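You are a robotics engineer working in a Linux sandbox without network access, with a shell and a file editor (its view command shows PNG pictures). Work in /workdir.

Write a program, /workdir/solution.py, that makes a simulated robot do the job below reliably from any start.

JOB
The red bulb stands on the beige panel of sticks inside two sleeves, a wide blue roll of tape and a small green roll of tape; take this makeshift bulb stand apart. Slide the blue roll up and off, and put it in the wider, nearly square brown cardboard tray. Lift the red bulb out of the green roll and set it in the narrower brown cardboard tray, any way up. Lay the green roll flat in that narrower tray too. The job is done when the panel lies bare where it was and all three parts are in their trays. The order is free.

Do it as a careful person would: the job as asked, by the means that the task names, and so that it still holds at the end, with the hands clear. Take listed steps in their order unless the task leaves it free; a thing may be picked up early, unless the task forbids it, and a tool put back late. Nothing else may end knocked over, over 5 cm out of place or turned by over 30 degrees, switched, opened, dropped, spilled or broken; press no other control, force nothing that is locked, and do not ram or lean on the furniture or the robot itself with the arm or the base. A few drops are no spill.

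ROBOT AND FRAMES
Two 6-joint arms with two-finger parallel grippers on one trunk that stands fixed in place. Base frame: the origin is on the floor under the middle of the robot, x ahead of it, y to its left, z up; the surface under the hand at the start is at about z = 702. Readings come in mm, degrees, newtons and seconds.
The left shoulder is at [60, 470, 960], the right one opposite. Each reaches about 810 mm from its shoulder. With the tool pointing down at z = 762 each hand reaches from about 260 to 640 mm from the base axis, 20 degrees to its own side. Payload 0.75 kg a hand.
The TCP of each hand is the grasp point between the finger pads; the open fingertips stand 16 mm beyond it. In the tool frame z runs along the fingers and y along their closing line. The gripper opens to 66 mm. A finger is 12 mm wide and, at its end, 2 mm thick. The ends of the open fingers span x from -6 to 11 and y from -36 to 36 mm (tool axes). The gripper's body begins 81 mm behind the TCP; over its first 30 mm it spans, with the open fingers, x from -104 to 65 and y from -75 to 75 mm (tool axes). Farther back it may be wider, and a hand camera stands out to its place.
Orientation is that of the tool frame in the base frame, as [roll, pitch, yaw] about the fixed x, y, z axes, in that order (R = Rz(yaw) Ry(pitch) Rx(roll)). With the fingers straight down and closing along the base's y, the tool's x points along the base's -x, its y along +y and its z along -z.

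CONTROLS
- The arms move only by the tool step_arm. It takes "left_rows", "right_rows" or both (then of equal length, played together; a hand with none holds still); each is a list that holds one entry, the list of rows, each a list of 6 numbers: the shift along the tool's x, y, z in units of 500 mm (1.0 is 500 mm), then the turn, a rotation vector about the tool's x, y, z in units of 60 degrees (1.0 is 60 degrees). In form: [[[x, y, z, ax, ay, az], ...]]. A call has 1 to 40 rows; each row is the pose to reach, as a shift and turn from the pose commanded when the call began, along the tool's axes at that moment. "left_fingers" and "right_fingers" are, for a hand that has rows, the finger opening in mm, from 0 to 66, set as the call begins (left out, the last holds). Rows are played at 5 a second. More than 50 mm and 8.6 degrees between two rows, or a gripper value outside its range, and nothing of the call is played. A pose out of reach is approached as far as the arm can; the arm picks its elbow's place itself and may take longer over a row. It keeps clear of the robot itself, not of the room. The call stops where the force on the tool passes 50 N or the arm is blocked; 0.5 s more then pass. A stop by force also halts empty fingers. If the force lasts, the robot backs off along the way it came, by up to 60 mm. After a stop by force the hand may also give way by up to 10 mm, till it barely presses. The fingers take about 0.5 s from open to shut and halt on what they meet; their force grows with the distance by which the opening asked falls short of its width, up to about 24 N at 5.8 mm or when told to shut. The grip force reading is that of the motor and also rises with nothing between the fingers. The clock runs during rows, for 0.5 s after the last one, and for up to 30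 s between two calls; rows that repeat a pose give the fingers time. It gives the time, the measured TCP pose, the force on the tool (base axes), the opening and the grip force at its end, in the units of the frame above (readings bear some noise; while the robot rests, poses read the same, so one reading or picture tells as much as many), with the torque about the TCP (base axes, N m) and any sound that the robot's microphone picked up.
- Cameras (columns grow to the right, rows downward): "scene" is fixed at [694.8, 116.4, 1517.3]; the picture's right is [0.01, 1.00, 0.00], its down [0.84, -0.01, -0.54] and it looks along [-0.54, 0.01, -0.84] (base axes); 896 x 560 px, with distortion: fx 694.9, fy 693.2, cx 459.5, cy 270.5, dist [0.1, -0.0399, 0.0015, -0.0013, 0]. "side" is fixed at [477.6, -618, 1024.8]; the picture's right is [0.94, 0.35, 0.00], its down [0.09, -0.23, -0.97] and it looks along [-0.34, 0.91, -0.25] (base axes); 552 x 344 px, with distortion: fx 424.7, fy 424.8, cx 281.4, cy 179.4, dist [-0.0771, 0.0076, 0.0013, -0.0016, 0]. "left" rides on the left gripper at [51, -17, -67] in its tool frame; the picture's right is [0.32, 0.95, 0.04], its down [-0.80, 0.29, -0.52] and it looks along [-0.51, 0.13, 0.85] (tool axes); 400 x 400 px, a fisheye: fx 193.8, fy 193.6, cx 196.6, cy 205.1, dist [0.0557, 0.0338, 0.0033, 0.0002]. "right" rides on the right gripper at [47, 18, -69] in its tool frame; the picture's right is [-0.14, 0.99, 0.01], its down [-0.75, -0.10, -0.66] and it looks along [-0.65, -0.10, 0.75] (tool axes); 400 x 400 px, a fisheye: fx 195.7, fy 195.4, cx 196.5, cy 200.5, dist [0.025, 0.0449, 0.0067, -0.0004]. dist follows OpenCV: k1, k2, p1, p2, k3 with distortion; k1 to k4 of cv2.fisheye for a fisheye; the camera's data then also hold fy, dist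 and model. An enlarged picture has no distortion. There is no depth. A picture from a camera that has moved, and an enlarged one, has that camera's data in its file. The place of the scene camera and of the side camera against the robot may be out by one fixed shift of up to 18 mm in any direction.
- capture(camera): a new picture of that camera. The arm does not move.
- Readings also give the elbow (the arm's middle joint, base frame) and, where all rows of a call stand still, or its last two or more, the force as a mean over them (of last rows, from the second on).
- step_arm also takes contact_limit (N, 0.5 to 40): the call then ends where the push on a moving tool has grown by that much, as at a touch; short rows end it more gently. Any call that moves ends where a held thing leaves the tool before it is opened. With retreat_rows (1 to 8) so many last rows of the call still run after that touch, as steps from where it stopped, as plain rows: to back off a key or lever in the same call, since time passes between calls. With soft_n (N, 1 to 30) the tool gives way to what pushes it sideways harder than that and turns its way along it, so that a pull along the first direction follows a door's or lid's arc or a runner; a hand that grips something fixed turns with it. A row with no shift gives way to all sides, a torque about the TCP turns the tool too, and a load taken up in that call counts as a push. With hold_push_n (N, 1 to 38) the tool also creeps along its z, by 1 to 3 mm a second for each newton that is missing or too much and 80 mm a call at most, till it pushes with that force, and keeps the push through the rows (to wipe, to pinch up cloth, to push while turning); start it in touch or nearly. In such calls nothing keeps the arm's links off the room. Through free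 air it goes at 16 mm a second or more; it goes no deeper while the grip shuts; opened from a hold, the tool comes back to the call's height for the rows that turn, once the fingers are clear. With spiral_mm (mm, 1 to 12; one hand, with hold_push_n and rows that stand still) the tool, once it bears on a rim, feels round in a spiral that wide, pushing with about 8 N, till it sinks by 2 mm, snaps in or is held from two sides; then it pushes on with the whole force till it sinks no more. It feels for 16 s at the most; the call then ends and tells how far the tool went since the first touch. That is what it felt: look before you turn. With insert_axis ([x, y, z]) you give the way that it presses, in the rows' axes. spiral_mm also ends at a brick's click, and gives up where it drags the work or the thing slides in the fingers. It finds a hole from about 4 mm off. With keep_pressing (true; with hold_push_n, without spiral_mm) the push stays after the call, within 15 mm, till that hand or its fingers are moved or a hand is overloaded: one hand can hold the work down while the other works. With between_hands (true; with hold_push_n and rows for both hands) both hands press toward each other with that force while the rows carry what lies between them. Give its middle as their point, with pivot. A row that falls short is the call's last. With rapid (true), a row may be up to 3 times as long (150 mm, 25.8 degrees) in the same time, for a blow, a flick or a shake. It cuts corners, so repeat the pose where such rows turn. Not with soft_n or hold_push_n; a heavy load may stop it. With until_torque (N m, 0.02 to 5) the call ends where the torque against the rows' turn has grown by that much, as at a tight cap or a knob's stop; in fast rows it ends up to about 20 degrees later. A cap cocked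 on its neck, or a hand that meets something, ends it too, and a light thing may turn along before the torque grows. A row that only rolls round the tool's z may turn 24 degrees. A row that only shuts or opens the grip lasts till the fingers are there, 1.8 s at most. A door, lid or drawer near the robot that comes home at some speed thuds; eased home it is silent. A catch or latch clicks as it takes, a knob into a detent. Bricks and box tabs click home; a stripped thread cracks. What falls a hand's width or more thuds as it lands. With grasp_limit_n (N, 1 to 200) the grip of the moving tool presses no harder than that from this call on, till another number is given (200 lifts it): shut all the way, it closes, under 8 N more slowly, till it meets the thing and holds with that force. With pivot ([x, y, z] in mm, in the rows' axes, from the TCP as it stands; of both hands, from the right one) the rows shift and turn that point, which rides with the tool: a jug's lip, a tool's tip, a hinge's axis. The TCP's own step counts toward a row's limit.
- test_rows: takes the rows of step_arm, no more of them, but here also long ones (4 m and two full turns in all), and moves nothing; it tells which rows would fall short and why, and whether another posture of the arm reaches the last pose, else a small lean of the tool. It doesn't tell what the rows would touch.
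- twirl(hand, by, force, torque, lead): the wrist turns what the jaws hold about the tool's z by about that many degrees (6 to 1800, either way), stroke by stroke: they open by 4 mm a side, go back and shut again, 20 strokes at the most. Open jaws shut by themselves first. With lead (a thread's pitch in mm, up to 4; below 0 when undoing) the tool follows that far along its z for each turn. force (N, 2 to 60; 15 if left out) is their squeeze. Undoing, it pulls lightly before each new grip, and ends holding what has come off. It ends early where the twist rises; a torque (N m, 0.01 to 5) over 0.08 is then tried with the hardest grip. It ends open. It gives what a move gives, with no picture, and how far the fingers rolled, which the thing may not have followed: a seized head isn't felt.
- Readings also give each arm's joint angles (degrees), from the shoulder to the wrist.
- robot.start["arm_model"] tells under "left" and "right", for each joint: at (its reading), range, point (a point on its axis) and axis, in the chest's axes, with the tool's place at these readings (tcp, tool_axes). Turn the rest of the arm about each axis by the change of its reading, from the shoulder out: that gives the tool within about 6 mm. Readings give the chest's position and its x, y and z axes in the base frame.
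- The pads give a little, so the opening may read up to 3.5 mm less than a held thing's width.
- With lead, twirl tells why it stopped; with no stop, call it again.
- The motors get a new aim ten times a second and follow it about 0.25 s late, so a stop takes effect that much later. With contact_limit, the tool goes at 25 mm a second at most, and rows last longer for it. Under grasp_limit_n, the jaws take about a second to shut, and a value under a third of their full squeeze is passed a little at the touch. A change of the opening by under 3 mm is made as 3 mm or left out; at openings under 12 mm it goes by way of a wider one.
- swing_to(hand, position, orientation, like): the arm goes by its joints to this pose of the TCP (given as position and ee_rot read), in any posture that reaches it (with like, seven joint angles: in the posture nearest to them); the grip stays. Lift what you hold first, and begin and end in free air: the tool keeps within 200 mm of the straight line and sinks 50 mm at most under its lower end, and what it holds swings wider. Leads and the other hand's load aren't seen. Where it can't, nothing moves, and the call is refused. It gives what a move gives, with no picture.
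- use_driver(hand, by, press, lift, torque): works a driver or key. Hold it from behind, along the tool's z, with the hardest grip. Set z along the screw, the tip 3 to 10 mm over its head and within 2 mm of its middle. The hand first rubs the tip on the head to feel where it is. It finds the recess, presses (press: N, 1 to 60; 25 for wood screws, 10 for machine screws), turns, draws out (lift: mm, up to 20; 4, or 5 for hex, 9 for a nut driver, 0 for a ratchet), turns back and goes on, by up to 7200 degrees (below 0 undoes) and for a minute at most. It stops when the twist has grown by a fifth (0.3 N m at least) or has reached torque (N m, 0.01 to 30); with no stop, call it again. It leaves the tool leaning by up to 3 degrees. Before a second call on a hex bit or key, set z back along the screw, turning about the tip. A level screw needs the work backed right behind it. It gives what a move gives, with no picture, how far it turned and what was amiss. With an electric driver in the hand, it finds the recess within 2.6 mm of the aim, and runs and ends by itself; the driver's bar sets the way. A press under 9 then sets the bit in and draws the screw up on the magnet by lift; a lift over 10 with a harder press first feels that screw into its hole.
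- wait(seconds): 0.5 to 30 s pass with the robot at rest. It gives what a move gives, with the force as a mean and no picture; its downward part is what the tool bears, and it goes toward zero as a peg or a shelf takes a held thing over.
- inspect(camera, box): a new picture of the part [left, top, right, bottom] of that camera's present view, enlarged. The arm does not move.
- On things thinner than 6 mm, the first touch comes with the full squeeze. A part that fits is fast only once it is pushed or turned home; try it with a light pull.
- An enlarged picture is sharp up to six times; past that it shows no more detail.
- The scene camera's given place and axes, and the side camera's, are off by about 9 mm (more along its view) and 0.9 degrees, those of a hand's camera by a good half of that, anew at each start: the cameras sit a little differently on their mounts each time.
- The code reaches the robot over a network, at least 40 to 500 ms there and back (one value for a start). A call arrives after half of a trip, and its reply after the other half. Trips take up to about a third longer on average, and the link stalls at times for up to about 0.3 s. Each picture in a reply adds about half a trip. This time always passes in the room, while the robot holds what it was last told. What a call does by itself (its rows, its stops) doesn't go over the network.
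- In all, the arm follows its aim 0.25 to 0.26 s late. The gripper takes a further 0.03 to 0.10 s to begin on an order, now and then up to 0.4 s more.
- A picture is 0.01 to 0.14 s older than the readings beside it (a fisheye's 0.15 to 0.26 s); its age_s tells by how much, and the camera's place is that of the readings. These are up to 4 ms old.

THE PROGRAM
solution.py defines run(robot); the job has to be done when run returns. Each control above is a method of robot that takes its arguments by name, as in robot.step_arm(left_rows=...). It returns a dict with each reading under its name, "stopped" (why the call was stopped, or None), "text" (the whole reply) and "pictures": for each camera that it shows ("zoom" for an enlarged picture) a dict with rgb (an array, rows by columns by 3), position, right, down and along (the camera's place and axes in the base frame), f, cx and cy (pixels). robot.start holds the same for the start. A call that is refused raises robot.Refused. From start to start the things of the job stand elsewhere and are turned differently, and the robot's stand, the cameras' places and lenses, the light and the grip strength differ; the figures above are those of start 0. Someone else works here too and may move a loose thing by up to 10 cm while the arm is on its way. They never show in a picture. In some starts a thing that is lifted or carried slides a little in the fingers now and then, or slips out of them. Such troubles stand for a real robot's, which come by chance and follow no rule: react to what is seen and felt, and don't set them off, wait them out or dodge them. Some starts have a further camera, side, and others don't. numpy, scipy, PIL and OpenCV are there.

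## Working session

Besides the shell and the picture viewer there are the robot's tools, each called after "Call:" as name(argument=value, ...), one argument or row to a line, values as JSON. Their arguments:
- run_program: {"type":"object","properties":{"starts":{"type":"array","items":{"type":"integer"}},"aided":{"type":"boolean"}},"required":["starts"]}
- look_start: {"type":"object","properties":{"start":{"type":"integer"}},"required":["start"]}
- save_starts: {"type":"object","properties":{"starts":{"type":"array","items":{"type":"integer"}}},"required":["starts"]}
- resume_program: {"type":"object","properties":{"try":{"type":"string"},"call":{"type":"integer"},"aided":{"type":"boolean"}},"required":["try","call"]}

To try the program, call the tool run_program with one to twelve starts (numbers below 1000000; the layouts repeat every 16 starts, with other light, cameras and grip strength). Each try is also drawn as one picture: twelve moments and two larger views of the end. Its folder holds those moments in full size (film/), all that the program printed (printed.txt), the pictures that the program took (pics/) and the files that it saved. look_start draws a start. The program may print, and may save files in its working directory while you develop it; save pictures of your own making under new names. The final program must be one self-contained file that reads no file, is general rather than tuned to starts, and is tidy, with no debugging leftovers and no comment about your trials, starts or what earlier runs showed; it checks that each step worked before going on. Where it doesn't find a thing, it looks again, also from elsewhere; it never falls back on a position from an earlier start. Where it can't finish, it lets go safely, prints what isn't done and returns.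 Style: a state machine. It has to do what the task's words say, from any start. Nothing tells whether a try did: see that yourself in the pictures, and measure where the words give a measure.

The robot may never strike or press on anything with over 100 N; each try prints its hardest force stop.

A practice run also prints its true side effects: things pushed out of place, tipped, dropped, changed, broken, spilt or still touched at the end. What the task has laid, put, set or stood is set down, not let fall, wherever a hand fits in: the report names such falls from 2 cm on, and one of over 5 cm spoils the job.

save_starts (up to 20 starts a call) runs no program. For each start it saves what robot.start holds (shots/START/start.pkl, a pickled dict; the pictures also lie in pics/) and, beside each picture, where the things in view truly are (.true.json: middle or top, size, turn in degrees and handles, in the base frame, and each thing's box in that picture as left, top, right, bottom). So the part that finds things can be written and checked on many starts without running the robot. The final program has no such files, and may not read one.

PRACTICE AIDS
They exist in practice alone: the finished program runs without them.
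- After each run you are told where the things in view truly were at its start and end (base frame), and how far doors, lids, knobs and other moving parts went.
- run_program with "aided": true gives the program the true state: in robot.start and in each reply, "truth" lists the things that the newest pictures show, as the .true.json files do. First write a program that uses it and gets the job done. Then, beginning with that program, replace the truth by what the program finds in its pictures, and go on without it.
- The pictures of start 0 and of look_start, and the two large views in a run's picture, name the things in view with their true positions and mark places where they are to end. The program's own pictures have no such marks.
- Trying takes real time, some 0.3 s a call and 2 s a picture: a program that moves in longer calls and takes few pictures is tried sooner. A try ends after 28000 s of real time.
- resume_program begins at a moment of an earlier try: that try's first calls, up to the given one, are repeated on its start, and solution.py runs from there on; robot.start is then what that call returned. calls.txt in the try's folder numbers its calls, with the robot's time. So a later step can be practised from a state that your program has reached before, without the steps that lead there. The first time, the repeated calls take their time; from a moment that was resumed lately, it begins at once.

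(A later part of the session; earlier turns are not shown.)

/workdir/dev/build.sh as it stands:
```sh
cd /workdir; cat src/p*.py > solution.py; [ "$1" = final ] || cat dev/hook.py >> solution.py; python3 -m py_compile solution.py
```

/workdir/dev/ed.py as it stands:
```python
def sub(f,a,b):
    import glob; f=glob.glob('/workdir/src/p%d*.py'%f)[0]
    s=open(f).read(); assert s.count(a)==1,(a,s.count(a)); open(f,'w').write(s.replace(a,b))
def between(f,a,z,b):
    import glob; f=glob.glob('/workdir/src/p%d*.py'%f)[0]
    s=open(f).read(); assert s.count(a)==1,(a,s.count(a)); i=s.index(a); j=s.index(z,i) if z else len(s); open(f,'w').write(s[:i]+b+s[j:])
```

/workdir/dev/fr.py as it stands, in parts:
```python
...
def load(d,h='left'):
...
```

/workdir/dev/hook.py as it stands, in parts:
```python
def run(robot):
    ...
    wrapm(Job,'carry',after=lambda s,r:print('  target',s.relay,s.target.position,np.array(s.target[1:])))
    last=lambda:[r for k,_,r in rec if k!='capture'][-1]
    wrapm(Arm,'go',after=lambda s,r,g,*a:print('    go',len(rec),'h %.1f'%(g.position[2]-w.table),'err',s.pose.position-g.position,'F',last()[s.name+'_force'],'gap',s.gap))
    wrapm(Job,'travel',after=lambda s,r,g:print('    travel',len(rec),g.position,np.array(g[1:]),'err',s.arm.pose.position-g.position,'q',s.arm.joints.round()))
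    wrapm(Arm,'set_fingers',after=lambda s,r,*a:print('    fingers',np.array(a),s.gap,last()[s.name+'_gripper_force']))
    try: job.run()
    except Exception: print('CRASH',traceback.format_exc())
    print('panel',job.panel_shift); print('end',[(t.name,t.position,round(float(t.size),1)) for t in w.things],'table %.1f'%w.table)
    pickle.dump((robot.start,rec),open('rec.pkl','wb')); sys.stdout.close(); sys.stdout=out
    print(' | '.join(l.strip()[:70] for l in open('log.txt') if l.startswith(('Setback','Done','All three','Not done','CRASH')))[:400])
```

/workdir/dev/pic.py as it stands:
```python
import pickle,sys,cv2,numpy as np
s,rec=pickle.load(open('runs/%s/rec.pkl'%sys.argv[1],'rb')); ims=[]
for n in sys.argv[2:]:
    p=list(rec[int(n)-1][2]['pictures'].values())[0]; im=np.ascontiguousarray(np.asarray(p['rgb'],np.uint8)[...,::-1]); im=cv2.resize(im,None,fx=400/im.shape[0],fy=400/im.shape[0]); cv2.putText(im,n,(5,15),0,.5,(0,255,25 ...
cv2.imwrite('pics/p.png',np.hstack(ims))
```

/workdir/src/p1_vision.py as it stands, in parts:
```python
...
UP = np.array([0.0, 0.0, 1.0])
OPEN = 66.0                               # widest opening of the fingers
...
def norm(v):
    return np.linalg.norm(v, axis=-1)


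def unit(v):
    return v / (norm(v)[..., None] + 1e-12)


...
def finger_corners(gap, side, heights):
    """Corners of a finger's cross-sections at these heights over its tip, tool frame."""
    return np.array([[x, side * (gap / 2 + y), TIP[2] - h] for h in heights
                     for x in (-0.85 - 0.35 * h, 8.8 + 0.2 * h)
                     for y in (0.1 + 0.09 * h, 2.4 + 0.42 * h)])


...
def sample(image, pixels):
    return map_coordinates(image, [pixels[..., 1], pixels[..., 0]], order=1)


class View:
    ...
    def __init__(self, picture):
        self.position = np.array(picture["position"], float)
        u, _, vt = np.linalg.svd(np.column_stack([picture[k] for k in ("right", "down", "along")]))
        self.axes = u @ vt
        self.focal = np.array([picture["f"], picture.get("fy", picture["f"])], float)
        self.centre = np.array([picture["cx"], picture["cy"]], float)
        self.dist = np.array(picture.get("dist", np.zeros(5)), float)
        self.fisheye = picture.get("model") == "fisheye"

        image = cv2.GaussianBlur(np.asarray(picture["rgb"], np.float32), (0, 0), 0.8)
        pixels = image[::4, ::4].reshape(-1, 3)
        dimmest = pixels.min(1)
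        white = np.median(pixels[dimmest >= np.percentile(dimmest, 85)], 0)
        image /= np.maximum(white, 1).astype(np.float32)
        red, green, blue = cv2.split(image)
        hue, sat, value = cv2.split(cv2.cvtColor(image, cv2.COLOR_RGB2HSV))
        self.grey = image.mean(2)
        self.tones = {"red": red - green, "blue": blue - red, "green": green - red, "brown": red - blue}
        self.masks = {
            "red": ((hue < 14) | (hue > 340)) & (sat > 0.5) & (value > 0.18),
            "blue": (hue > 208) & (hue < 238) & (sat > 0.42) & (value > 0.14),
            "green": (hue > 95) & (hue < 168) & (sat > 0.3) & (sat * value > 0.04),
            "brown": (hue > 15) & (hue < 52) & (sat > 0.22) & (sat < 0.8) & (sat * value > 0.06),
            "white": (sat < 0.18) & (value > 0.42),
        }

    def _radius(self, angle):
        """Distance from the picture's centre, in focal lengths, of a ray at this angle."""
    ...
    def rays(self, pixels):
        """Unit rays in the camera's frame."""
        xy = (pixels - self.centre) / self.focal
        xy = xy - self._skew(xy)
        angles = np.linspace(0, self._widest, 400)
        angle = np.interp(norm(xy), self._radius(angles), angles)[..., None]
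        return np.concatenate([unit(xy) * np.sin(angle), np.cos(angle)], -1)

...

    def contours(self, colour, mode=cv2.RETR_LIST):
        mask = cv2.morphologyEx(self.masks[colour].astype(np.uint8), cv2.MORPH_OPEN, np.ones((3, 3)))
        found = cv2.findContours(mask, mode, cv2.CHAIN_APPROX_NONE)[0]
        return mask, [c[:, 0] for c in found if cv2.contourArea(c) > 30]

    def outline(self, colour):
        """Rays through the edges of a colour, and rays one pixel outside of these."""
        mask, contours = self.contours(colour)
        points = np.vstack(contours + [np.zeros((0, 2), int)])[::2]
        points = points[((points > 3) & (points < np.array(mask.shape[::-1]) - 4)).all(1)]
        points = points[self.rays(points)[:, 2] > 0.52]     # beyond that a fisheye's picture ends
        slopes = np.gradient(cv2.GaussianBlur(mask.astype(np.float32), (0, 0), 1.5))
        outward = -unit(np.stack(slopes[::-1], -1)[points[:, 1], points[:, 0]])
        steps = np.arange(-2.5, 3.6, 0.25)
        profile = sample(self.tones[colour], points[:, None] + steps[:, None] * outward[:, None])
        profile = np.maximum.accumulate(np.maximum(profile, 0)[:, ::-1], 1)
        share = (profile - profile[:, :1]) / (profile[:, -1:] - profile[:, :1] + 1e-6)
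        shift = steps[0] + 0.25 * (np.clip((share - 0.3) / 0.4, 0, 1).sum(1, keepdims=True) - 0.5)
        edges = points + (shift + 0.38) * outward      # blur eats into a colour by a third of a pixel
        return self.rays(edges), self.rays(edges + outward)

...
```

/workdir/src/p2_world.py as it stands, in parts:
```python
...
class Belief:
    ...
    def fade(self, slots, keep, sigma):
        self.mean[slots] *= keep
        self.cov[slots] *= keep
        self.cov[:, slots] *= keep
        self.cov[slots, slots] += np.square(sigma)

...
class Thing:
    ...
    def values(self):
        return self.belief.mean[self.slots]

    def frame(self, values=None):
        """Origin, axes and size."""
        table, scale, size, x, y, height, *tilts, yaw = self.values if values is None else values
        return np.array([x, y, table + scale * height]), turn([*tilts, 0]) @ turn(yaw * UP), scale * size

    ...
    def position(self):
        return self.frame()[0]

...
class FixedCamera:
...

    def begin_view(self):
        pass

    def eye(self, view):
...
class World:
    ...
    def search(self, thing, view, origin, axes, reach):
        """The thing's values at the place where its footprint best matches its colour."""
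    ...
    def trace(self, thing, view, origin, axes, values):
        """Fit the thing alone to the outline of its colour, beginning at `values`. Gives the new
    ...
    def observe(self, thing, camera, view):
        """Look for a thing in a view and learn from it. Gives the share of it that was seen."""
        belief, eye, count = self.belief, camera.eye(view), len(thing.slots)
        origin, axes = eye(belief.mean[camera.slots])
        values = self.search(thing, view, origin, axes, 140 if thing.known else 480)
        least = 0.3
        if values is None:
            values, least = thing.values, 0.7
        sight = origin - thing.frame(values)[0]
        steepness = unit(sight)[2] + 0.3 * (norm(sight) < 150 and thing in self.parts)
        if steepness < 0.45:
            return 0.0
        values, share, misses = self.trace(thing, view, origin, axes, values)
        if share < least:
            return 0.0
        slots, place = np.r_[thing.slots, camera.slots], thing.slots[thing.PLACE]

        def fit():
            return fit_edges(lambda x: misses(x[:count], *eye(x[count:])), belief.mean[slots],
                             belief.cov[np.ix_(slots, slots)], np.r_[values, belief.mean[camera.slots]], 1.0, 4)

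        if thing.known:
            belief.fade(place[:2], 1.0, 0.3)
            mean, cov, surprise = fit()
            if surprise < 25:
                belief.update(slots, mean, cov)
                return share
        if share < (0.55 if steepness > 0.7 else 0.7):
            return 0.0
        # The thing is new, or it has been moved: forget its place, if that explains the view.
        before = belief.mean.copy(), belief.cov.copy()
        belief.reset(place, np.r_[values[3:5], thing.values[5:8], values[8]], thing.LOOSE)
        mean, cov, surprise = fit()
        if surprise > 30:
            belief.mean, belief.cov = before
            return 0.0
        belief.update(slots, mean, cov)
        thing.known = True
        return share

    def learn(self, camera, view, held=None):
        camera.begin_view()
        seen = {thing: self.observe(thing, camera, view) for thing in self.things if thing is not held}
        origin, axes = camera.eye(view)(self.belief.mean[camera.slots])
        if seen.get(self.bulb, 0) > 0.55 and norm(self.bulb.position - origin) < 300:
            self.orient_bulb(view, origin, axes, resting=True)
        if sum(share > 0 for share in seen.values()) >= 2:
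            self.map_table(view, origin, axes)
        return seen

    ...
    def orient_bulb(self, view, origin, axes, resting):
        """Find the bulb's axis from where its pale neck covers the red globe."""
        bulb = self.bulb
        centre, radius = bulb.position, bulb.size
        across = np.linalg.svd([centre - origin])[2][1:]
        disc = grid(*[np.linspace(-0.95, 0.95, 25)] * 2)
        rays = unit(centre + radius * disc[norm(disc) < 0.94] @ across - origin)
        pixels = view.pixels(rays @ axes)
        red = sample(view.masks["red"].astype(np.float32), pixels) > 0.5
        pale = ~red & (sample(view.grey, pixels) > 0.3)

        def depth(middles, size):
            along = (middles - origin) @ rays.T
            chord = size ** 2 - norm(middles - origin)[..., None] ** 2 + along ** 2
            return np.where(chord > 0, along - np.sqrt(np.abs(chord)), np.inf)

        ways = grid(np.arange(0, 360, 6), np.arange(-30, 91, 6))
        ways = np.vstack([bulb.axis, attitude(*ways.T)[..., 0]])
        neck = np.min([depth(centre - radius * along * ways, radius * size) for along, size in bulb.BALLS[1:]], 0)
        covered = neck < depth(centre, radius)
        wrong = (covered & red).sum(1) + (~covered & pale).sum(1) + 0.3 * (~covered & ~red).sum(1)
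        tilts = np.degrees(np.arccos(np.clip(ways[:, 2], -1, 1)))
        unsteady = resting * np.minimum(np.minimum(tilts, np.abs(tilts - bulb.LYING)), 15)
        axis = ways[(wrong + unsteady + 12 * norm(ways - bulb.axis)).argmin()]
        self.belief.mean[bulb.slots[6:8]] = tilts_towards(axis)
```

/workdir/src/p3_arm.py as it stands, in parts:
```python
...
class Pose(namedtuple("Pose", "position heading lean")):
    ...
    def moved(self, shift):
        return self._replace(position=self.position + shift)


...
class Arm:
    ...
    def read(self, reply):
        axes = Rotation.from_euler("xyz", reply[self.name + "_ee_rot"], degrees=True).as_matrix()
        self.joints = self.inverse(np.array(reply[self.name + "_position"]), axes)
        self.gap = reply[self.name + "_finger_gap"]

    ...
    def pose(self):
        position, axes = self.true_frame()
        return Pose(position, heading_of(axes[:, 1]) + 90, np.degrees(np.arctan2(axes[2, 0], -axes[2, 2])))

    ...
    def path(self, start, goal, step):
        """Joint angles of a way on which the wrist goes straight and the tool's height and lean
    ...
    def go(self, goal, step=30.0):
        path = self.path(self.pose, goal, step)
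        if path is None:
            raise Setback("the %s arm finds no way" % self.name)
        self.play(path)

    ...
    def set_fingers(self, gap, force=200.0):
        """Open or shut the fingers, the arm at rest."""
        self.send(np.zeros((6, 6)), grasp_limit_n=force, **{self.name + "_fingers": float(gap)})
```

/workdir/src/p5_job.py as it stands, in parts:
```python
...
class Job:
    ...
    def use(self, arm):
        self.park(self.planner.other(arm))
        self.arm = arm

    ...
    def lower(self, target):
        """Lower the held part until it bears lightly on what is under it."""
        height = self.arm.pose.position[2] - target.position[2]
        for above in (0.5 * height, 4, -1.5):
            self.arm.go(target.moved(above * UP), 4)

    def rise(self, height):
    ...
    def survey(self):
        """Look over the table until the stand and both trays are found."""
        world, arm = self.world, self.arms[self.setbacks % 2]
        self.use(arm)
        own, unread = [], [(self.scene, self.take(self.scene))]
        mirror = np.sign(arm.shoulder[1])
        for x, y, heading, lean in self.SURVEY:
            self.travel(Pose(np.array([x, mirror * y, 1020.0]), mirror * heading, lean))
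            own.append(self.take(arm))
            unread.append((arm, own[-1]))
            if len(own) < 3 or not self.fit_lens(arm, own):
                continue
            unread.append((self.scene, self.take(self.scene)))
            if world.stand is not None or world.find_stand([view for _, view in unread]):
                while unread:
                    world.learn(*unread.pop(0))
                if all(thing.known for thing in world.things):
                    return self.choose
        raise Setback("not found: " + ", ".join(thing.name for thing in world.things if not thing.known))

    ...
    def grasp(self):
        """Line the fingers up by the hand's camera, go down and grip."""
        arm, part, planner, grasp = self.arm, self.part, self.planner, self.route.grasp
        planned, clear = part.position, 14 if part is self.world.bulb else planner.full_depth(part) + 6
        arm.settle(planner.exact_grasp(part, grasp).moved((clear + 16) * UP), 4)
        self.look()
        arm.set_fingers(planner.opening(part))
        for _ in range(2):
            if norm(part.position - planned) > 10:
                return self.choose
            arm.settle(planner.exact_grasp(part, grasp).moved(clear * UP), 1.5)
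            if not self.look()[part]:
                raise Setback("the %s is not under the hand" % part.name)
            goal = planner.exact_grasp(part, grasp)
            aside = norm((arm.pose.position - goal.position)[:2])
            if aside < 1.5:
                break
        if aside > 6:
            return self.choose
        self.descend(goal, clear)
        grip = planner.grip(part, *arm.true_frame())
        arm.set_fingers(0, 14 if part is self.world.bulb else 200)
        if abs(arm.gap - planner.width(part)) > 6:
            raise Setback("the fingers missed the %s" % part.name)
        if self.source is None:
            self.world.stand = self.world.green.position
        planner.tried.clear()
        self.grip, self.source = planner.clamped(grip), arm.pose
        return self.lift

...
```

View /workdir/pics/p.png

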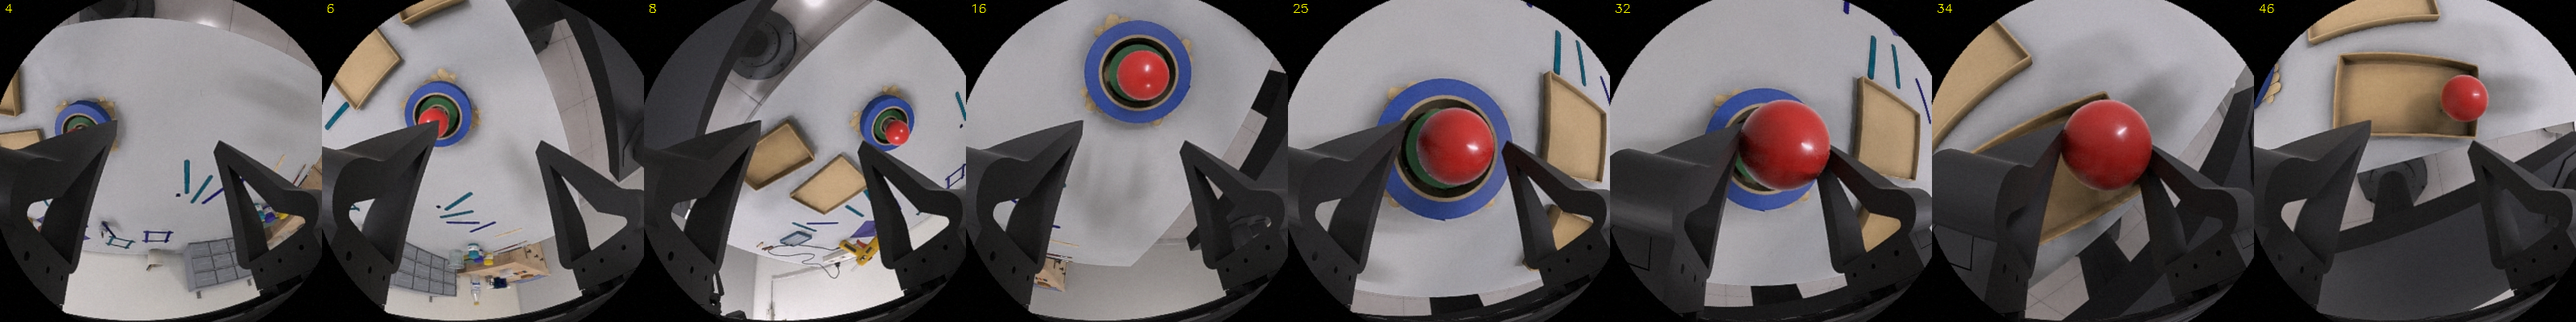

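```bash
cd /workdir && cat > dev/replay.py <<'EOF'
"""replay a recorded run through the current program while call kinds match: python3 dev/replay.py 015_start20 [maxcalls]"""
import sys,pickle,os,glob,numpy as np
src=''.join(open(f).read() for f in sorted(glob.glob('/workdir/src/p*.py')))
dbg='-d' in sys.argv
if dbg:
    sys.argv.remove('-d')
    src=src.replace("        if share < least:\n","        print('      trace',thing.name,'share %.2f least %.1f steep %.2f'%(share,least,steepness),values[3:9]-thing.values[3:9])\n        if share < least:\n")
    src=src.replace("            if surprise < 25:","            print('        surprise %.1f'%surprise)\n            if surprise < 25:")
    src=src.replace("        if surprise > 30:","        print('        RESET surprise %.1f'%surprise)\n        if surprise > 30:")
src+=open('/workdir/dev/hook.py').read().replace("pickle.dump((robot.start,rec),open('rec.pkl','wb')); ","")
d=sys.argv[1]; n=int(sys.argv[2]) if len(sys.argv)>2 else 10**6
start,rec=pickle.load(open('/workdir/runs/'+d+'/rec.pkl','rb'))
class End(BaseException): pass
class R:
    class Refused(Exception): pass
    def __init__(s): s.start=start; s.i=0
    def __getattr__(s,k):
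        def f(**kw):
            if s.i>=min(n,len(rec)): raise End()
            if k=='capture':
                while s.i<len(rec) and rec[s.i][0]!='capture': s.i+=1
                if s.i>=len(rec) or rec[s.i][1]!=kw: print('DIVERGED',s.i); raise End()
            elif rec[s.i][0]=='capture':
                return [r for kk,_,r in rec[:s.i] if kk!='capture'][-1]
            s.i+=1; return rec[s.i-1][2]
        return f
g={}; exec(compile(src,'sol','exec'),g)
os.makedirs('/tmp/rp/'+d,exist_ok=True); os.chdir('/tmp/rp/'+d); out=sys.stdout
try: g['run'](R())
except End: pass
sys.stdout=out
print(''.join(l for l in open('log.txt') if not l.startswith(('    go','    travel','    fingers'))))
EOF
python3 dev/replay.py -d 015_start20 16 | cut -c1-200;  python3 dev/replay.py -d 015_start23 24 | tail -22 | cut -c1-200; python3 dev/pic.py 015_start23 21 24
```

```text
# survey call 0 cpu 1
      trace blue roll share 1.00 least 0.3 steep 0.89 [ 6.7 10.   1.3 -0.3  0.4  0. ]
        surprise 1.6
      trace red bulb share 1.00 least 0.3 steep 0.88 [ 8.6 10.3  1.2  0.  -0.   0. ]
        surprise 0.3
      trace green roll share 0.67 least 0.3 steep 0.89 [ 5.8  7.5  1.4 -3.4  3.  -0. ]
        surprise 0.7
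      trace wide tray share 1.00 least 0.3 steep 0.82 [  37.6 -133.9    0.2   -0.    -0.    83.7]
        RESET surprise 0.0
      trace narrow tray share 1.00 least 0.3 steep 0.76 [-145.2 -136.3   -0.3   -0.1    0.2   69.4]
        RESET surprise 0.2
  see 9 scene bl 1.0 e[ 3.2  4.7 10.6] t0/0 re 1.0 e[3.2 4.4 9.9] t0/0 gr 0.7 e[ 3.7  5.2 10.7] t0/0 wi 1.0 e[ 2.8  6.2 10.5] t0/0 na 1.0 e[4.2 7.6 9.8] t0/0
      trace blue roll share 0.42 least 0.3 steep 0.84 [-16.5  -0.4   1.   -9.2  -9.2   0. ]
        surprise 24.8
      trace red bulb share 0.00 least 0.7 steep 0.81 [0. 0. 0. 0. 0. 0.]
      trace green roll share 0.12 least 0.7 steep 0.87 [-1.5 -9.2 -3.9  2.3  1.1  0. ]
      trace wide tray share 0.00 least 0.7 steep 0.59 [0. 0. 0. 0. 0. 0.]
      trace narrow tray share 0.00 least 0.7 steep 0.60 [0. 0. 0. 0. 0. 0.]
  see 9 left bl 0.4 e[-21.   21.4   0.6] t0/0
      trace blue roll share 0.83 least 0.3 steep 0.93 [ 16.2 -13.8 -14.3   3.1   1.2  -0. ]
        surprise 27.9
        RESET surprise 8.8
      trace red bulb share 0.71 least 0.3 steep 0.89 [ 20.4 -10.8  -4.5  -0.    0.   -0. ]
        surprise 16.0
      trace green roll share 0.62 least 0.3 steep 0.93 [-3.6  3.2  3.3  5.   1.5 -0. ]
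        surprise 15.9
      trace wide tray share 0.29 least 0.3 steep 0.79 [11.1 11.7  2.5  0.1  0.1  3.9]
      trace narrow tray share 0.00 least 0.7 steep 0.84 [0. 0. 0. 0. 0. 0.]
  see 9 left bl 0.8 e[ -9.4  18.6 -30.9] t4/0 re 0.7 e[-0.9 10.2 -1.3] t120/0 gr 0.6 e[-13.   16.3 -23.9] t0/0
      trace blue roll share 0.88 least 0.3 steep 0.80 [ 4.  12.1  3.6  1.1 -0.5  0. ]
        surprise 20.1
      trace red bulb share 1.00 least 0.3 steep 0.73 [ 4.3  2.  -3.8  0.   0.  -0. ]
        surprise 2.1
      trace green roll share 0.71 least 0.3 steep 0.80 [-2.4  0.8  0.1  2.8  1.3  0. ]
        surprise 4.9
      trace wide tray share 0.96 least 0.3 steep 0.69 [ 13.7   2.4 -12.7   0.9   0.3   1. ]
        surprise 44.0
        RESET surprise 22.8
      trace narrow tray share 0.75 least 0.3 steep 0.82 [12.7 -7.  -5.1  0.4 -0.1  1.7]
        surprise 12.4
  see 9 left bl 0.9 e[ -6.4   2.7 -19.9] t2/0 re 1.0 e[ 2.6 -3.   5.9] t120/0 gr 0.7 e[ -9.5   1.7 -17.2] t0/0 wi 1.0 e[ -4.3  -5.8 -18.2] t1/0 na 0.8 e[-12.3  -8.9 -18. ] t0/0
      trace blue roll share 1.00 least 0.3 steep 0.90 [-3.1 -1.1  1.5 -1.1  1.1 -0. ]
        surprise 14.5
      trace red bulb share 1.00 least 0.3 steep 0.88 [ 1.1  1.1  1.5 -0.   0.  -0. ]
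        surprise 0.9
      trace green roll share 0.67 least 0.3 steep 0.90 [-2.6 -3.1 -4.9 -2.5  2.2  0. ]
        surprise 2.7
      trace wide tray share 1.00 least 0.3 steep 0.82 [ 2.5  0.3  2.6 -0.2 -0.2 -0.3]
        surprise 4.9
      trace narrow tray share 1.00 least 0.3 steep 0.77 [1.5 1.4 1.  0.  0.1 0. ]
        surprise 1.3
  see 9 scene bl 1.0 e[ -9.8   1.2 -12.9] t1/0 re 1.0 e[ 2.  -3.5  9.5] t120/0 gr 0.7 e[-10.1   1.  -13.7] t0/0 wi 1.0 e[ -4.6  -7.9 -14.8] t1/0 na 1.0 e[-12.8  -9.6 -14.8] t0/0
# choose call 9 cpu 2
  route red bulb (2.19, 'left', array([162.,  -5.,   1.]), False)
# train call 9 cpu 3
      trace blue roll share 1.00 least 0.3 steep 0.96 [ -7.1 -12.2   0.3   0.3  -0.3   0. ]
        surprise 52.8
        RESET surprise 0.0
      trace red bulb share 1.00 least 0.3 steep 0.93 [ -6.5 -12.7  -0.1  -0.    0.   -0. ]
        surprise 58.1
        RESET surprise 0.0
      trace green roll share 0.50 least 0.3 steep 0.96 [ -6.7 -10.7   0.5   4.   -0.3  -0. ]
        surprise 54.6
      trace wide tray share 0.92 least 0.3 steep 0.66 [ -6.6 -13.3  -2.1   0.6   0.3   0.2]
        surprise 29.4
        RESET surprise 2.7
      trace narrow tray share 0.83 least 0.3 steep 0.64 [ -5.5 -10.9   2.7   0.3  -0.1   0.4]
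        surprise 32.9
        RESET surprise 0.2
  see 16 left bl 1.0 e[-15.6 -12.7 -11.5] t1/0 re 1.0 e[ -1.9 -18.    0.4] t78/0 wi 0.9 e[-10.2 -21.9 -14.1] t1/0 na 0.8 e[-19.1 -24.9 -13.9] t0/0
      trace blue roll share 0.96 least 0.3 steep 0.97 [ 2.  -0.7  1.7  0.   0.7  0. ]
        surprise 6.6
      trace red bulb share 1.00 least 0.3 steep 1.24 [-0.   0.1  0.6  0.   0.   0. ]
        surprise 0.2
      trace green roll share 0.50 least 0.3 steep 0.97 [ -5.5 -10.5   1.7   4.1   2.6   0. ]
        surprise 54.7
      trace wide tray share 0.21 least 0.7 steep 0.60 [-0.1  0.6  0.  -0.1 -0.1 -0.2]
      trace narrow tray share 0.00 least 0.7 steep 0.58 [0. 0. 0. 0. 0. 0.]
  see 16 left bl 1.0 e[-13.4 -12.8 -13.1] t1/0 re 1.0 e[  0.1 -18.1  -1.6] t78/0
      trace blue roll share 1.00 least 0.3 steep 0.99 [-2.6  3.1 -0.5  0.8  1.  -0. ]
        surprise 7.6
      trace red bulb share 1.00 least 0.3 steep 0.99 [-0.6  0.1 -0.1  0.   0.  -0. ]
        surprise 0.6
      trace green roll share 0.50 least 0.3 steep 0.99 [ -4.3 -10.5   2.3   1.1   1.1  -0. ]
        surprise 46.0
      trace wide tray share 0.00 least 0.7 steep 0.70 [0. 0. 0. 0. 0. 0.]
      trace narrow tray share 0.00 least 0.7 steep 0.61 [0. 0. 0. 0. 0. 0.]
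  see 16 left bl 1.0 e[-12.7 -11.3 -11.9] t1/0 re 1.0 e[  0.8 -13.8  -1.5] t72/0
# choose call 16 cpu 4
  route red bulb (1.59, 'left', array([354.,  35.,  -1.]), False)
# approach call 16 cpu 6

        surprise 1.7
      trace narrow tray share 0.00 least 0.7 steep 0.51 [0. 0. 0. 0. 0. 0.]
  see 19 left bl 0.9 e[-3.8  0.5 -3.3] t0/0 re 1.0 e[-3.9  0.7 -3.2] t0/0 gr 0.5 e[-3.9  1.2 -3.9] t0/0 wi 0.3 e[-4.3  0.7 -2.9] t0/0
# grasp call 19 cpu 5
      trace blue roll share 0.83 least 0.3 steep 1.16 [-0.   0.1 -0.  -0.  -0.   0. ]
        surprise 0.0
      trace red bulb share 0.92 least 0.3 steep 0.89 [ 0.6  0.2 -0.3 -0.  -0.  -0. ]
        surprise 0.2
      trace green roll share 0.58 least 0.3 steep 1.16 [-0.   0.1  1.1  0.8 -0.9 -0. ]
        surprise 1.6
      trace wide tray share 0.46 least 0.3 steep 0.47 [-11.5   5.9   4.6  -0.2  -0.1  -0.1]
        surprise 1.3
  see 21 left bl 0.8 e[-3.9  0.2 -3.3] t0/0 re 0.9 e[-4.   0.6 -3.2] t0/0 gr 0.6 e[-3.9  0.9 -3.8] t0/0 wi 0.5 e[-4.4  0.8 -3. ] t0/0
      trace blue roll share 0.83 least 0.3 steep 1.13 [-0.   0.3  0.3 -0.1 -0.  -0. ]
        surprise 0.6
      trace red bulb share 0.00 least 0.3 steep 0.70 [53.9 11.4 -0.9  0.   0.   0. ]
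      trace green roll share 0.62 least 0.3 steep 1.12 [ 0.2  0.1  0.7  0.3 -1.3  0. ]
        surprise 1.0
  see 24 left bl 0.8 e[-4.   0.4 -2.8] t0/0 gr 0.6 e[-3.9  1.  -3.3] t0/0
Setback: the red bulb is not under the hand
# recover call 24 cpu 6
```

View /workdir/pics/p.png

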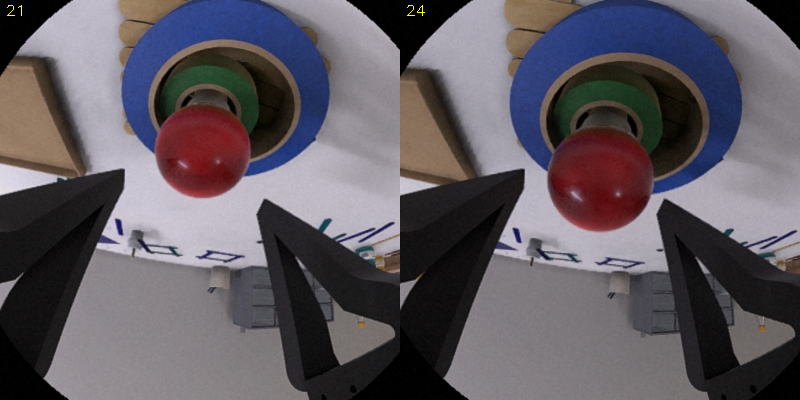

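```bash
cd /workdir && cat > /tmp/e.py <<'EOF'
import sys; sys.path.insert(0,'dev')
from ed import *
sub(1,'''            "white": (sat < 0.18) & (value > 0.42),
        }
''','''            "white": (sat < 0.18) & (value > 0.42),
        }
        self.hidden = np.zeros_like(self.grey)
''')
sub(1,'''    def contours(self, colour''','''    def hide(self, corners):
        """Disregard what lies behind a convex body, given in the camera's frame."""
        hull = cv2.convexHull(np.round(self.pixels(corners)).astype(np.int32))
        for thickness in (cv2.FILLED, 6):
            cv2.drawContours(self.hidden, [hull], 0, 1.0, thickness)

    def contours(self, colour''')
sub(1,'''        points = points[self.rays(points)[:, 2] > 0.52]''','''        points = points[sample(self.hidden, points) < 0.5]
        points = points[self.rays(points)[:, 2] > 0.52]''')
sub(2,'''    def begin_view(self):
        pass''','''    def begin_view(self, view):
        """Nothing changes from one view to the next."""''')
sub(2,"camera.begin_view()","camera.begin_view(view)")
sub(3,'''    def begin_view(self):
        self.belief.fade(self.slots[self.PASSING], 0.6, 0.8 * self.ERRORS[self.PASSING])
''','''    def begin_view(self, view):
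        """Allow for a new posture, and mark the fingers in the view."""
        self.belief.fade(self.slots[self.PASSING], 0.6, 0.8 * self.ERRORS[self.PASSING])
        for side in (-1, 1):
            view.hide((finger_corners(self.gap, side, (0, 15, 30, 45, 60)) - self.lens) @ self.mount[1])
''')
sub(2,'''        values = self.search(thing, view, origin, axes, 140 if thing.known else 480)
        least = 0.3
        if values is None:
            values, least = thing.values, 0.7
        sight = origin - thing.frame(values)[0]
        steepness = unit(sight)[2] + 0.3 * (norm(sight) < 150 and thing in self.parts)
        if steepness < 0.45:
            return 0.0
        values, share, misses = self.trace(thing, view, origin, axes, values)
        if share < least:
            return 0.0
''','''        found = self.search(thing, view, origin, axes, 140 if thing.known else 480)
        values, share, misses = self.trace(thing, view, origin, axes, thing.values if found is None else found)
        if found is not None and share < 0.7 and norm((found - thing.values)[3:5]) > 6:
            unmoved = self.trace(thing, view, origin, axes, thing.values)
            if unmoved[1] >= share:
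                values, share, misses = unmoved
        sight = origin - thing.frame(values)[0]
        steepness = unit(sight)[2] + 0.3 * (norm(sight) < 150 and thing in self.parts)
        if steepness < 0.45 or share < (0.7 if found is None else 0.3):
            return 0.0
''')
sub(2,"            if surprise < 25:","            if surprise < (25 if share > 0.55 else 12):")
sub(2,'''        pixels = view.pixels(rays @ axes)
        red = sample''','''        rays = rays[sample(view.hidden, view.pixels(rays @ axes)) < 0.5]
        pixels = view.pixels(rays @ axes)
        red = sample''')
sub(2,'''        unsteady = resting * np.minimum(np.minimum(tilts, np.abs(tilts - bulb.LYING)), 15)
        axis = ways[(wrong + unsteady + 12 * norm(ways - bulb.axis)).argmin()]
''','''        unsteady = np.minimum(np.minimum(tilts, np.abs(tilts - bulb.LYING)), 15)
        lowest = centre[2] - radius * (ways[:, 2:] * bulb.BALLS[:, 0] + bulb.BALLS[:, 1]).max(1)
        afloat = 2 * np.clip(np.abs(lowest - self.table - 2) - 6, 0, 15)
        axis = ways[(wrong + resting * (unsteady + afloat) + 12 * norm(ways - bulb.axis)).argmin()]
''')
sub(5,'''        height = self.arm.pose.position[2] - target.position[2]
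        for above in (0.5 * height, 4, -1.5):
            self.arm.go(target.moved(above * UP), 4)
''','''        arm, gap = self.arm, self.arm.gap
        for above in (0.5 * (arm.pose.position[2] - target.position[2]), 4, -1.5):
            arm.go(target.moved(above * UP), 4)
            if arm.pose.position[2] > target.position[2] + above + 5 or arm.gap < gap - 2.5:
                break
''')
EOF
python3 /tmp/e.py; sed -i 's/src.replace("        if share < least:\\n".*/src.replace("        if steepness < 0.45 or","        print(\x27      trace\x27,thing.name,\x27share %.2f found %d steep %.2f\x27%(share,found is not None,steepness),values[3:9]-thing.values[3:9])\\n        if steepness < 0.45 or")/; s/if surprise < 25:/if surprise < (25/g' dev/replay.py; python3 dev/replay.py -d 015_start20 16 | grep -v 'share 0.00' | cut -c1-200;  python3 dev/replay.py 015_start23 24 | tail -3 | cut -c1-200; grep -n -B3 -A22 'grasp call 7' runs/015_start16/log.txt | cut -c1-200
```

```text
# survey call 0 cpu 1
      trace blue roll share 1.00 found 1 steep 0.89 [ 6.7 10.   1.3 -0.3  0.4  0. ]
        surprise 1.6
      trace red bulb share 1.00 found 1 steep 0.88 [ 8.6 10.3  1.2  0.  -0.   0. ]
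        surprise 0.3
      trace green roll share 0.67 found 1 steep 0.89 [ 5.8  7.5  1.4 -3.4  3.  -0. ]
        surprise 0.7
      trace wide tray share 1.00 found 1 steep 0.81 [  37.6 -133.9    0.2   -0.    -0.    83.7]
        RESET surprise 0.0
      trace narrow tray share 1.00 found 1 steep 0.76 [-145.2 -136.3   -0.3   -0.1    0.2   69.4]
        RESET surprise 0.2
  see 9 scene bl 1.0 e[ 3.2  4.7 10.6] t0/0 re 1.0 e[3.2 4.4 9.9] t0/0 gr 0.7 e[ 3.7  5.2 10.7] t0/0 wi 1.0 e[ 2.8  6.2 10.5] t0/0 na 1.0 e[4.2 7.6 9.8] t0/0
      trace blue roll share 0.42 found 1 steep 0.83 [-17.    1.4   1.9  -8.5  -9.3  -0. ]
        surprise 26.4
  see 9 left 
      trace blue roll share 0.83 found 1 steep 0.92 [ -2.1 -12.6  -4.    0.2  -1.7   0. ]
        surprise 1.5
      trace red bulb share 0.67 found 1 steep 0.90 [ 0.1 -0.1 -0.3  0.  -0.   0. ]
        surprise 0.0
      trace green roll share 0.62 found 1 steep 0.93 [-4.1 -1.4  5.8  0.3 -0.5 -0. ]
        surprise 7.7
      trace wide tray share 0.38 found 1 steep 0.76 [-10.3  -4.4  -2.2  -0.    0.   -3.4]
        surprise 2.9
  see 9 left bl 0.8 e[1.5 4.2 0.2] t0/0 re 0.7 e[ 1.1  3.8 -0. ] t0/0 gr 0.6 e[ 1.1  3.9 -0.2] t0/0 wi 0.4 e[ 0.4  3.4 -0.2] t0/0
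      trace blue roll share 0.88 found 1 steep 0.80 [-0.6  0.7 -2.1  0.5  0.1 -0. ]
        surprise 0.7
      trace red bulb share 1.00 found 1 steep 0.73 [ 3.7  0.3 -2.3 -0.  -0.  -0. ]
        surprise 0.4
      trace green roll share 0.67 found 1 steep 0.80 [-2.4  0.   2.1  0.6  0.4  0. ]
        surprise 0.4
      trace wide tray share 0.88 found 1 steep 0.67 [ 0.9 -0.6 -1.6  0.2  0.3 -0. ]
        surprise 0.9
      trace narrow tray share 0.67 found 1 steep 0.80 [-0.1 -0.9  0.2 -0.2  0.1 -0.6]
        surprise 1.4
  see 9 left bl 0.9 e[1.9 3.2 2.9] t0/0 re 1.0 e[1.6 2.7 2.6] t0/0 gr 0.7 e[1.5 2.8 2.7] t0/0 wi 0.9 e[1.4 3.3 2.6] t0/0 na 0.7 e[1.7 4.8 2. ] t0/0
      trace blue roll share 1.00 found 1 steep 0.90 [-0.  -0.   0.5  0.1  0.1  0. ]
        surprise 0.4
      trace red bulb share 1.00 found 1 steep 0.88 [0.5 0.4 1.2 0.  0.  0. ]
        surprise 0.1
      trace green roll share 0.67 found 1 steep 0.89 [-2.9 -2.8 -5.2 -2.7  2.4  0. ]
        surprise 1.8
      trace wide tray share 1.00 found 1 steep 0.82 [ 0.1  0.3  1.4  0.  -0.1  0.1]
        surprise 0.2
      trace narrow tray share 1.00 found 1 steep 0.76 [ 1.   1.3  0.9 -0.   0.   0.1]
        surprise 0.1
  see 9 scene bl 1.0 e[2.  3.2 2.9] t0/0 re 1.0 e[1.9 2.8 2.5] t0/0 gr 0.7 e[1.9 3.1 2.3] t0/0 wi 1.0 e[1.6 3.5 2.5] t0/0 na 1.0 e[2.  5.1 1.7] t0/0
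# choose call 9 cpu 2
  route red bulb (1.28, 'right', array([36., 45.,  1.]), False)
# train call 10 cpu 3
DIVERGED 11

  see 21 left bl 0.8 e[-3.1  0.5 -3. ] t0/0 re 0.9 e[-3.1  0.9 -2.9] t0/0 gr 0.6 e[-2.9  1.2 -3.7] t0/0 wi 0.4 e[-3.4  1.1 -2.7] t0/0
  see 24 left bl 0.8 e[-3.2  0.5 -2.6] t0/0 re 0.9 e[-2.8  1.4 -2.5] t0/0 gr 0.6 e[-3.   1.2 -3.1] t0/0

89-    fingers [66.] 65.8 0.0
90-    go 70 h 68.5 err [-0.1  0.9  0.9] F [9.3, -10.3, -7.2] gap 65.8
91-  see 71 left bl 0.9 e[ -2.1  -4.2 -13.4] t0/0 gr 0.9 e[ -1.8  -5.2 -13.1] t1/0
92:# grasp call 71 cpu 11
93-    go 72 h 63.0 err [-0.1  0.1 -1. ] F [-2.7, 3.2, 5.4] gap 65.8
94-  see 73 left bl 0.9 e[ -2.   -4.3 -13.3] t0/0 gr 0.8 e[ -1.7  -5.3 -13. ] t1/0
95-    fingers [27.3] 26.8 0.1
96-    go 75 h 47.0 err [-2.1  0.2 -1.9] F [-6.6, 8.2, 7.0] gap 26.8
97-    go 76 h 47.0 err [ 0.8 -2.7  0.6] F [-2.0, 1.2, -9.0] gap 26.8
98-    go 77 h 47.0 err [ 0.4 -0.8  0.7] F [8.9, -10.6, -7.7] gap 26.8
99-  see 78 left bl 0.9 e[ -2.1  -4.1 -13. ] t0/0 gr 1.0 e[ -1.8  -5.2 -12.9] t1/0 wi 0.5 e[ -1.8  -3.1 -12.2] t0/1
100-    go 79 h 38.8 err [-1.7  2.1 -2.5] F [-4.3, 3.7, 5.1] gap 26.8
101-    go 80 h 30.6 err [-0.8 -0.7 -0.8] F [-8.0, 7.5, 5.6] gap 26.8
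102-    go 81 h 23.5 err [-1.6  2.2 -1.3] F [-3.4, 3.0, 6.3] gap 26.8
103-    fingers [  0 200] 14.3 33.2
104-# lift call 82 cpu 11
105-    go 83 h 34.1 err [0.9 0.8 0.9] F [6.8, -7.7, -12.5] gap 14.3
106-    go 84 h 60.1 err [-0.3  0.   0.4] F [8.5, -5.7, -10.0] gap 14.3
107-  see 85 left gr 0.7 e[ -2.1  -4.9 -13.9] t1/0 wi 0.4 e[ -1.9  -3.1 -12.1] t0/1
108-  held 0.8 e[ -1.9  -4.4 -12. ] t1/1 grip [  2.9 -43.7  20.7] -> [  0.2 -42.8  19.6] tilt 1
109-# carry call 85 cpu 12
110-    travel 86 [401.1  27.6 752.8] [204.1  -5. ] err [-2.3  0.7  1.2] q [-55.  53.  62.   9.  63. -81.]
111-  target False [401.1  27.6 712.8] [204.1  -5. ]
112-# set_down call 86 cpu 12
113-  see 87 left gr 0.9 e[ -2.7  -4.  -12.6] t1/0 wi 0.7 e[ -2.2  -4.  -11.6] t0/1
114-  held 0.8 e[ -0.3  -4.2 -13.8] t1/1 grip [  0.2 -42.8  19.6] -> [  0.4 -42.9  19.8] tilt 1
```

```bash
cd /workdir && python3 dev/ev.py -v 015_start16 015_start22 015_start17 | fold -w 220; sed -n 70,90p runs/015_start16/log.txt | cut -c1-200
```

```text
015_start16 138 blue(-5,-1) z4 t1 green(32,4) z4 t0 bulb(-34,3) z-11 t76 panel [4. 6. 0.] 38:lift:bulb[ 0  1 12] 39:lift:bulb[ 0  0 28] 41:carry:bulb[ -69 -133   10] 42:carry:bulb[-28   8 -22] 44:set_down:bulb[ -5   0 -2
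0] 46:set_down:bulb[  1  -1 -12] 47:set_down:bulb[ 1  0 -6] 48:set_down:bulb[-1  2 -4] 48:set_down:narrow[-3  3  0] 65:make_room:green[ 1 -7  0] 82:grasp:blue[3 5 0] 82:grasp:green[ 2 10  0] 82:grasp:panel[4 6 0] 83:lift
:blue[ 0  1 14] 84:lift:blue[-1 -1 25] 86:carry:blue[  54 -181    5] 88:set_down:blue[  2  -2 -24] 90:set_down:blue[-1  1 -9] 91:set_down:blue[ 0  0 -7] 92:set_down:blue[ 1 -1 -2] 111:grasp:green[ 5 -2 -1] 112:lift:green
[ 1 -2 12] 113:lift:green[-1  1 27] 115:carry:green[-118 -193    3] 117:set_down:green[  1  -2 -15] 118:set_down:green[-1 -1  1] 120:set_down:green[  1   3 -13] 121:set_down:green[  0  -1 -11] 122:set_down:bulb[ 0 -2  0]
 122:set_down:green[ 1 -1 -3] 122:set_down:narrow[ 0 -2  0]
015_start22 130 blue(-13,0) z4 t1 green(33,-1) z4 t0 bulb(-40,4) z-13 t76 panel [ 4. -1.  0.] 30:lift:bulb[ 0  0 11] 31:lift:bulb[ 0  1 27] 33:carry:bulb[-121 -243   -8] 35:set_down:bulb[  0  -1 -20] 38:set_down:bulb[  0
   1 -14] 39:set_down:bulb[ 1 -2 -7] 39:set_down:narrow[ 1 -2  0] 40:set_down:bulb[ 0  0 -2] 40:set_down:narrow[ 1 -3  0] 41:release:bulb[-2 -1 -2] 58:make_room:green[-5  3  0] 73:grasp:blue[5 3 0] 73:grasp:green[ 6 -2  
0] 73:grasp:panel[ 4 -2  0] 74:lift:blue[ 0  0 11] 75:lift:blue[ 1 -1 29] 77:carry:blue[118 -68  -1] 78:carry:blue[ -55 -107    0] 80:set_down:blue[ -1   0 -20] 81:set_down:blue[ 2 -2  1] 83:set_down:blue[ -2   2 -13] 84
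:set_down:blue[ 1 -1 -2] 85:set_down:blue[ 0 -1 -3] 106:grasp:green[ 2 -1  0] 107:lift:green[ 1 -1 14] 108:lift:green[ 0  0 26] 110:carry:green[ -94 -177    2] 112:set_down:green[ -2  -1 -14] 114:set_down:green[  0   0 -
14] 115:set_down:green[-1 -1 -7] 116:set_down:green[ 0  1 -7]
015_start17 154 blue(6,0) z4 t0 green(-31,-3) z4 t0 bulb(40,-1) z-14 t77 panel [-3.  3.  0.] 30:lift:bulb[1 0 9] 31:lift:bulb[-1 -2 28] 33:carry:bulb[-107 -293  -13] 35:set_down:bulb[ -2   2 -16] 38:set_down:bulb[  1   1
 -14] 39:set_down:bulb[ 0  1 -7] 40:set_down:bulb[ 0  0 -2] 41:release:bulb[ 0 -3  0] 42:release:bulb[-2  2  0] 60:grasp:blue[-1 -2  0] 60:grasp:green[ 3 -4  0] 61:lift:blue[-1 -2  6] 62:lift:blue[ 0  2 30] 63:lift:blue[
1 0 2] 64:carry:blue[ 30 -78 -31] 88:grasp:blue[ 0 -4  1] 89:lift:blue[ 1  1 10] 90:lift:blue[-2 -2 25] 92:carry:blue[  39 -108   -6] 94:set_down:blue[ -3   0 -21] 95:set_down:blue[ 1  1 -1] 98:set_down:blue[ 2  1 -7] 99
:set_down:blue[ 0 -1 -7] 129:grasp:green[0 4 0] 129:grasp:panel[-3  3  0] 130:lift:green[ 1  0 11] 131:lift:green[-2  1 26] 133:carry:green[ -29 -148    1] 134:carry:green[-74 -72   3] 136:set_down:green[  1   0 -13] 138
:set_down:green[ -1   1 -16] 139:set_down:green[ 1 -1 -8] 140:set_down:green[ 0  0 -3]
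    travel 54 [249.   44.1 814.8] [-24.1   0. ] err [ 0.7 -1.4  0.3] q [-67.  32.  90.   3.  58. 137.]
  see 55 left bl 0.8 e[ -1.7  -2.4 -14.8] t1/0 re 1.0 e[ -0.8  -5.7 -11.3] t78/77 gr 1.0 e[ -2.2  -4.3 -12.9] t2/0 wi 0.3 e[ -0.4  -3.  -13.7] t1/1 na 1.0 e[ -1.5  -5.4 -12. ] t0/0
# choose call 55 cpu 10
  route blue roll (0.75, 'left', array([-180.,   -5.,   -1.]), False)
# approach call 55 cpu 11
    travel 56 [363.1 210.6 772.7] [-180.   -5.] err [ 0.5 -0.1  2.7] q [-43.  25. 112.   8.  38. -46.]
    fingers [66.] 66.0 0.0
  see 58 left bl 0.9 e[ -2.1  -3.5 -14.4] t0/0 gr 1.0 e[ -2.   -3.5 -13.8] t2/0 wi 0.3 e[ -1.   -3.  -13.7] t0/1
# make_room call 58 cpu 11
    go 59 h 58.0 err [-0.8  0.7 -2.8] F [-8.8, 11.5, 3.8] gap 66.0
  see 60 left bl 0.9 e[ -2.1  -3.2 -13.6] t0/0 gr 0.9 e[ -2.1  -3.4 -13.2] t1/0 wi 0.4 e[ -1.6  -2.9 -12.9] t0/1
    fingers [62.] 61.9 0.1
    go 62 h 44.1 err [-1.6  1.9 -1.6] F [1.7, -3.9, 3.7] gap 61.9
    go 63 h 34.3 err [-1.2  0.5 -1.2] F [-7.0, 11.1, 5.7] gap 61.9
    go 64 h 25.9 err [-1.2  0.7 -1.4] F [-9.2, 8.8, 6.3] gap 61.9
    fingers [0 6] 28.9 7.9
    fingers [39.9] 39.8 0.0
    go 67 h 36.0 err [-0.9  0.4 -0.7] F [7.1, -7.6, -9.5] gap 39.8
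    go 68 h 56.0 err [ 1.4 -0.9  2.1] F [6.6, -7.8, -9.0] gap 39.8
    fingers [66.] 65.8 0.0
    go 70 h 68.5 err [-0.1  0.9  0.9] F [9.3, -10.3, -7.2] gap 65.8
```

```bash
cd /workdir && cat > /tmp/e.py <<'EOF'
import sys; sys.path.insert(0,'dev')
from ed import *
sub(5,'''        arm.set_fingers(0, 14 if part is self.world.bulb else 200)
''','''        for force in (6, 14 if part is self.world.bulb else 200):
            arm.set_fingers(0, force)
''')
sub(5,'''        self.use(arm)
        own, unread''','''        self.use(arm)
        arm.set_fingers(OPEN)
        own, unread''')
EOF
python3 /tmp/e.py; sh dev/build.sh
```

```text
(no output)
```

Call:
run_program(
  starts=[20],
  aided=true,
)

```text
start 20: the program ran to its end; ended at 279 s after 149 calls; force stops 0; side effects: none; picture: runs/016_start20/film.png
truly, at the start (base frame, mm): masking tape middle [494.0, 77.0, 827.0], turned -91.0 degrees; stick tray middle [534.0, -142.0, 817.0], turned -96.0 degrees; red night bulb middle [494.0, 77.0, 852.0], turned -76.0 degrees; bulb tray top [349.0, -146.0, 814.0], turned -111.0 degrees; insulating tape middle [494.0, 77.0, 824.0], turned -90.0 degrees; bulb tray middle [349.0, -146.0, 822.0], turned -111.0 degrees; stick panel middle [494.0, 77.0, 812.0], turned -96.0 degrees; popsicle stick middle [607.0, -359.0, 811.0], turned -4.0 degrees; popsicle stick middle [645.0, -301.0, 811.0], turned 31.0 degrees; hot glue stick middle [603.0, -455.0, 820.0], turned -97.0 degrees; hot glue stick middle [621.0, -459.0, 820.0], turned -95.0 degrees; popsicle stick middle [695.0, -184.0, 811.0], turned 173.0 degrees; popsicle stick middle [653.0, 289.0, 811.0], turned 3.0 degrees; popsicle stick middle [683.0, -108.0, 811.0], turned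 164.0 degrees; refill tray middle [631.0, -460.0, 819.0], turned -96.0 degrees; hot glue stick middle [639.0, -463.0, 820.0], turned -97.0 degrees
truly, at the end (base frame, mm): masking tape middle [533.0, -157.0, 828.0], turned -157.0 degrees; stick tray middle [534.0, -142.0, 817.0], turned -96.0 degrees; red night bulb middle [334.0, -189.0, 834.0], turned 29.0 degrees; bulb tray top [349.0, -146.0, 814.0], turned -111.0 degrees; insulating tape middle [359.0, -107.0, 825.0], turned -86.0 degrees; hot glue stick middle [603.0, -455.0, 820.0], turned -97.0 degrees; wooden peg middle [536.0, -628.0, 815.0], turned -84.0 degrees; beige peg jaw middle [544.0, -624.0, 815.0], turned to -0.0 degrees (shut 0.0, open 19.0); bulb tray middle [349.0, -146.0, 822.0], turned -111.0 degrees; hot glue stick middle [621.0, -459.0, 820.0], turned -95.0 degrees; popsicle stick middle [607.0, -359.0, 811.0], turned -4.0 degrees; refill tray middle [631.0, -460.0, 819.0], turned -96.0 degrees; hot glue stick middle [639.0, -463.0, 820.0], turned -97.0 degrees; hot glue stick middle [657.0, -460.0, 820.0], turned -95.0 degrees; wooden peg middle [582.0, -642.0, 815.0], turned -104.0 degrees; brown peg jaw middle [592.0, -642.0, 815.0], turned to -0.0 degrees (shut 0.0, open 19.0)
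truly, parts that move: beige peg jaw turns from 0 (shut) to 19 (open) degrees: -0 at the start, -0 to -0 on the way, -0 at the end; brown peg jaw turns from 0 (shut) to 19 (open) degrees: -0 at the start, -0 to -0 on the way, -0 at the end
Setback: the wide tray is not where it was | Done: the panel lies bare where it was, and all three parts lie in the
```

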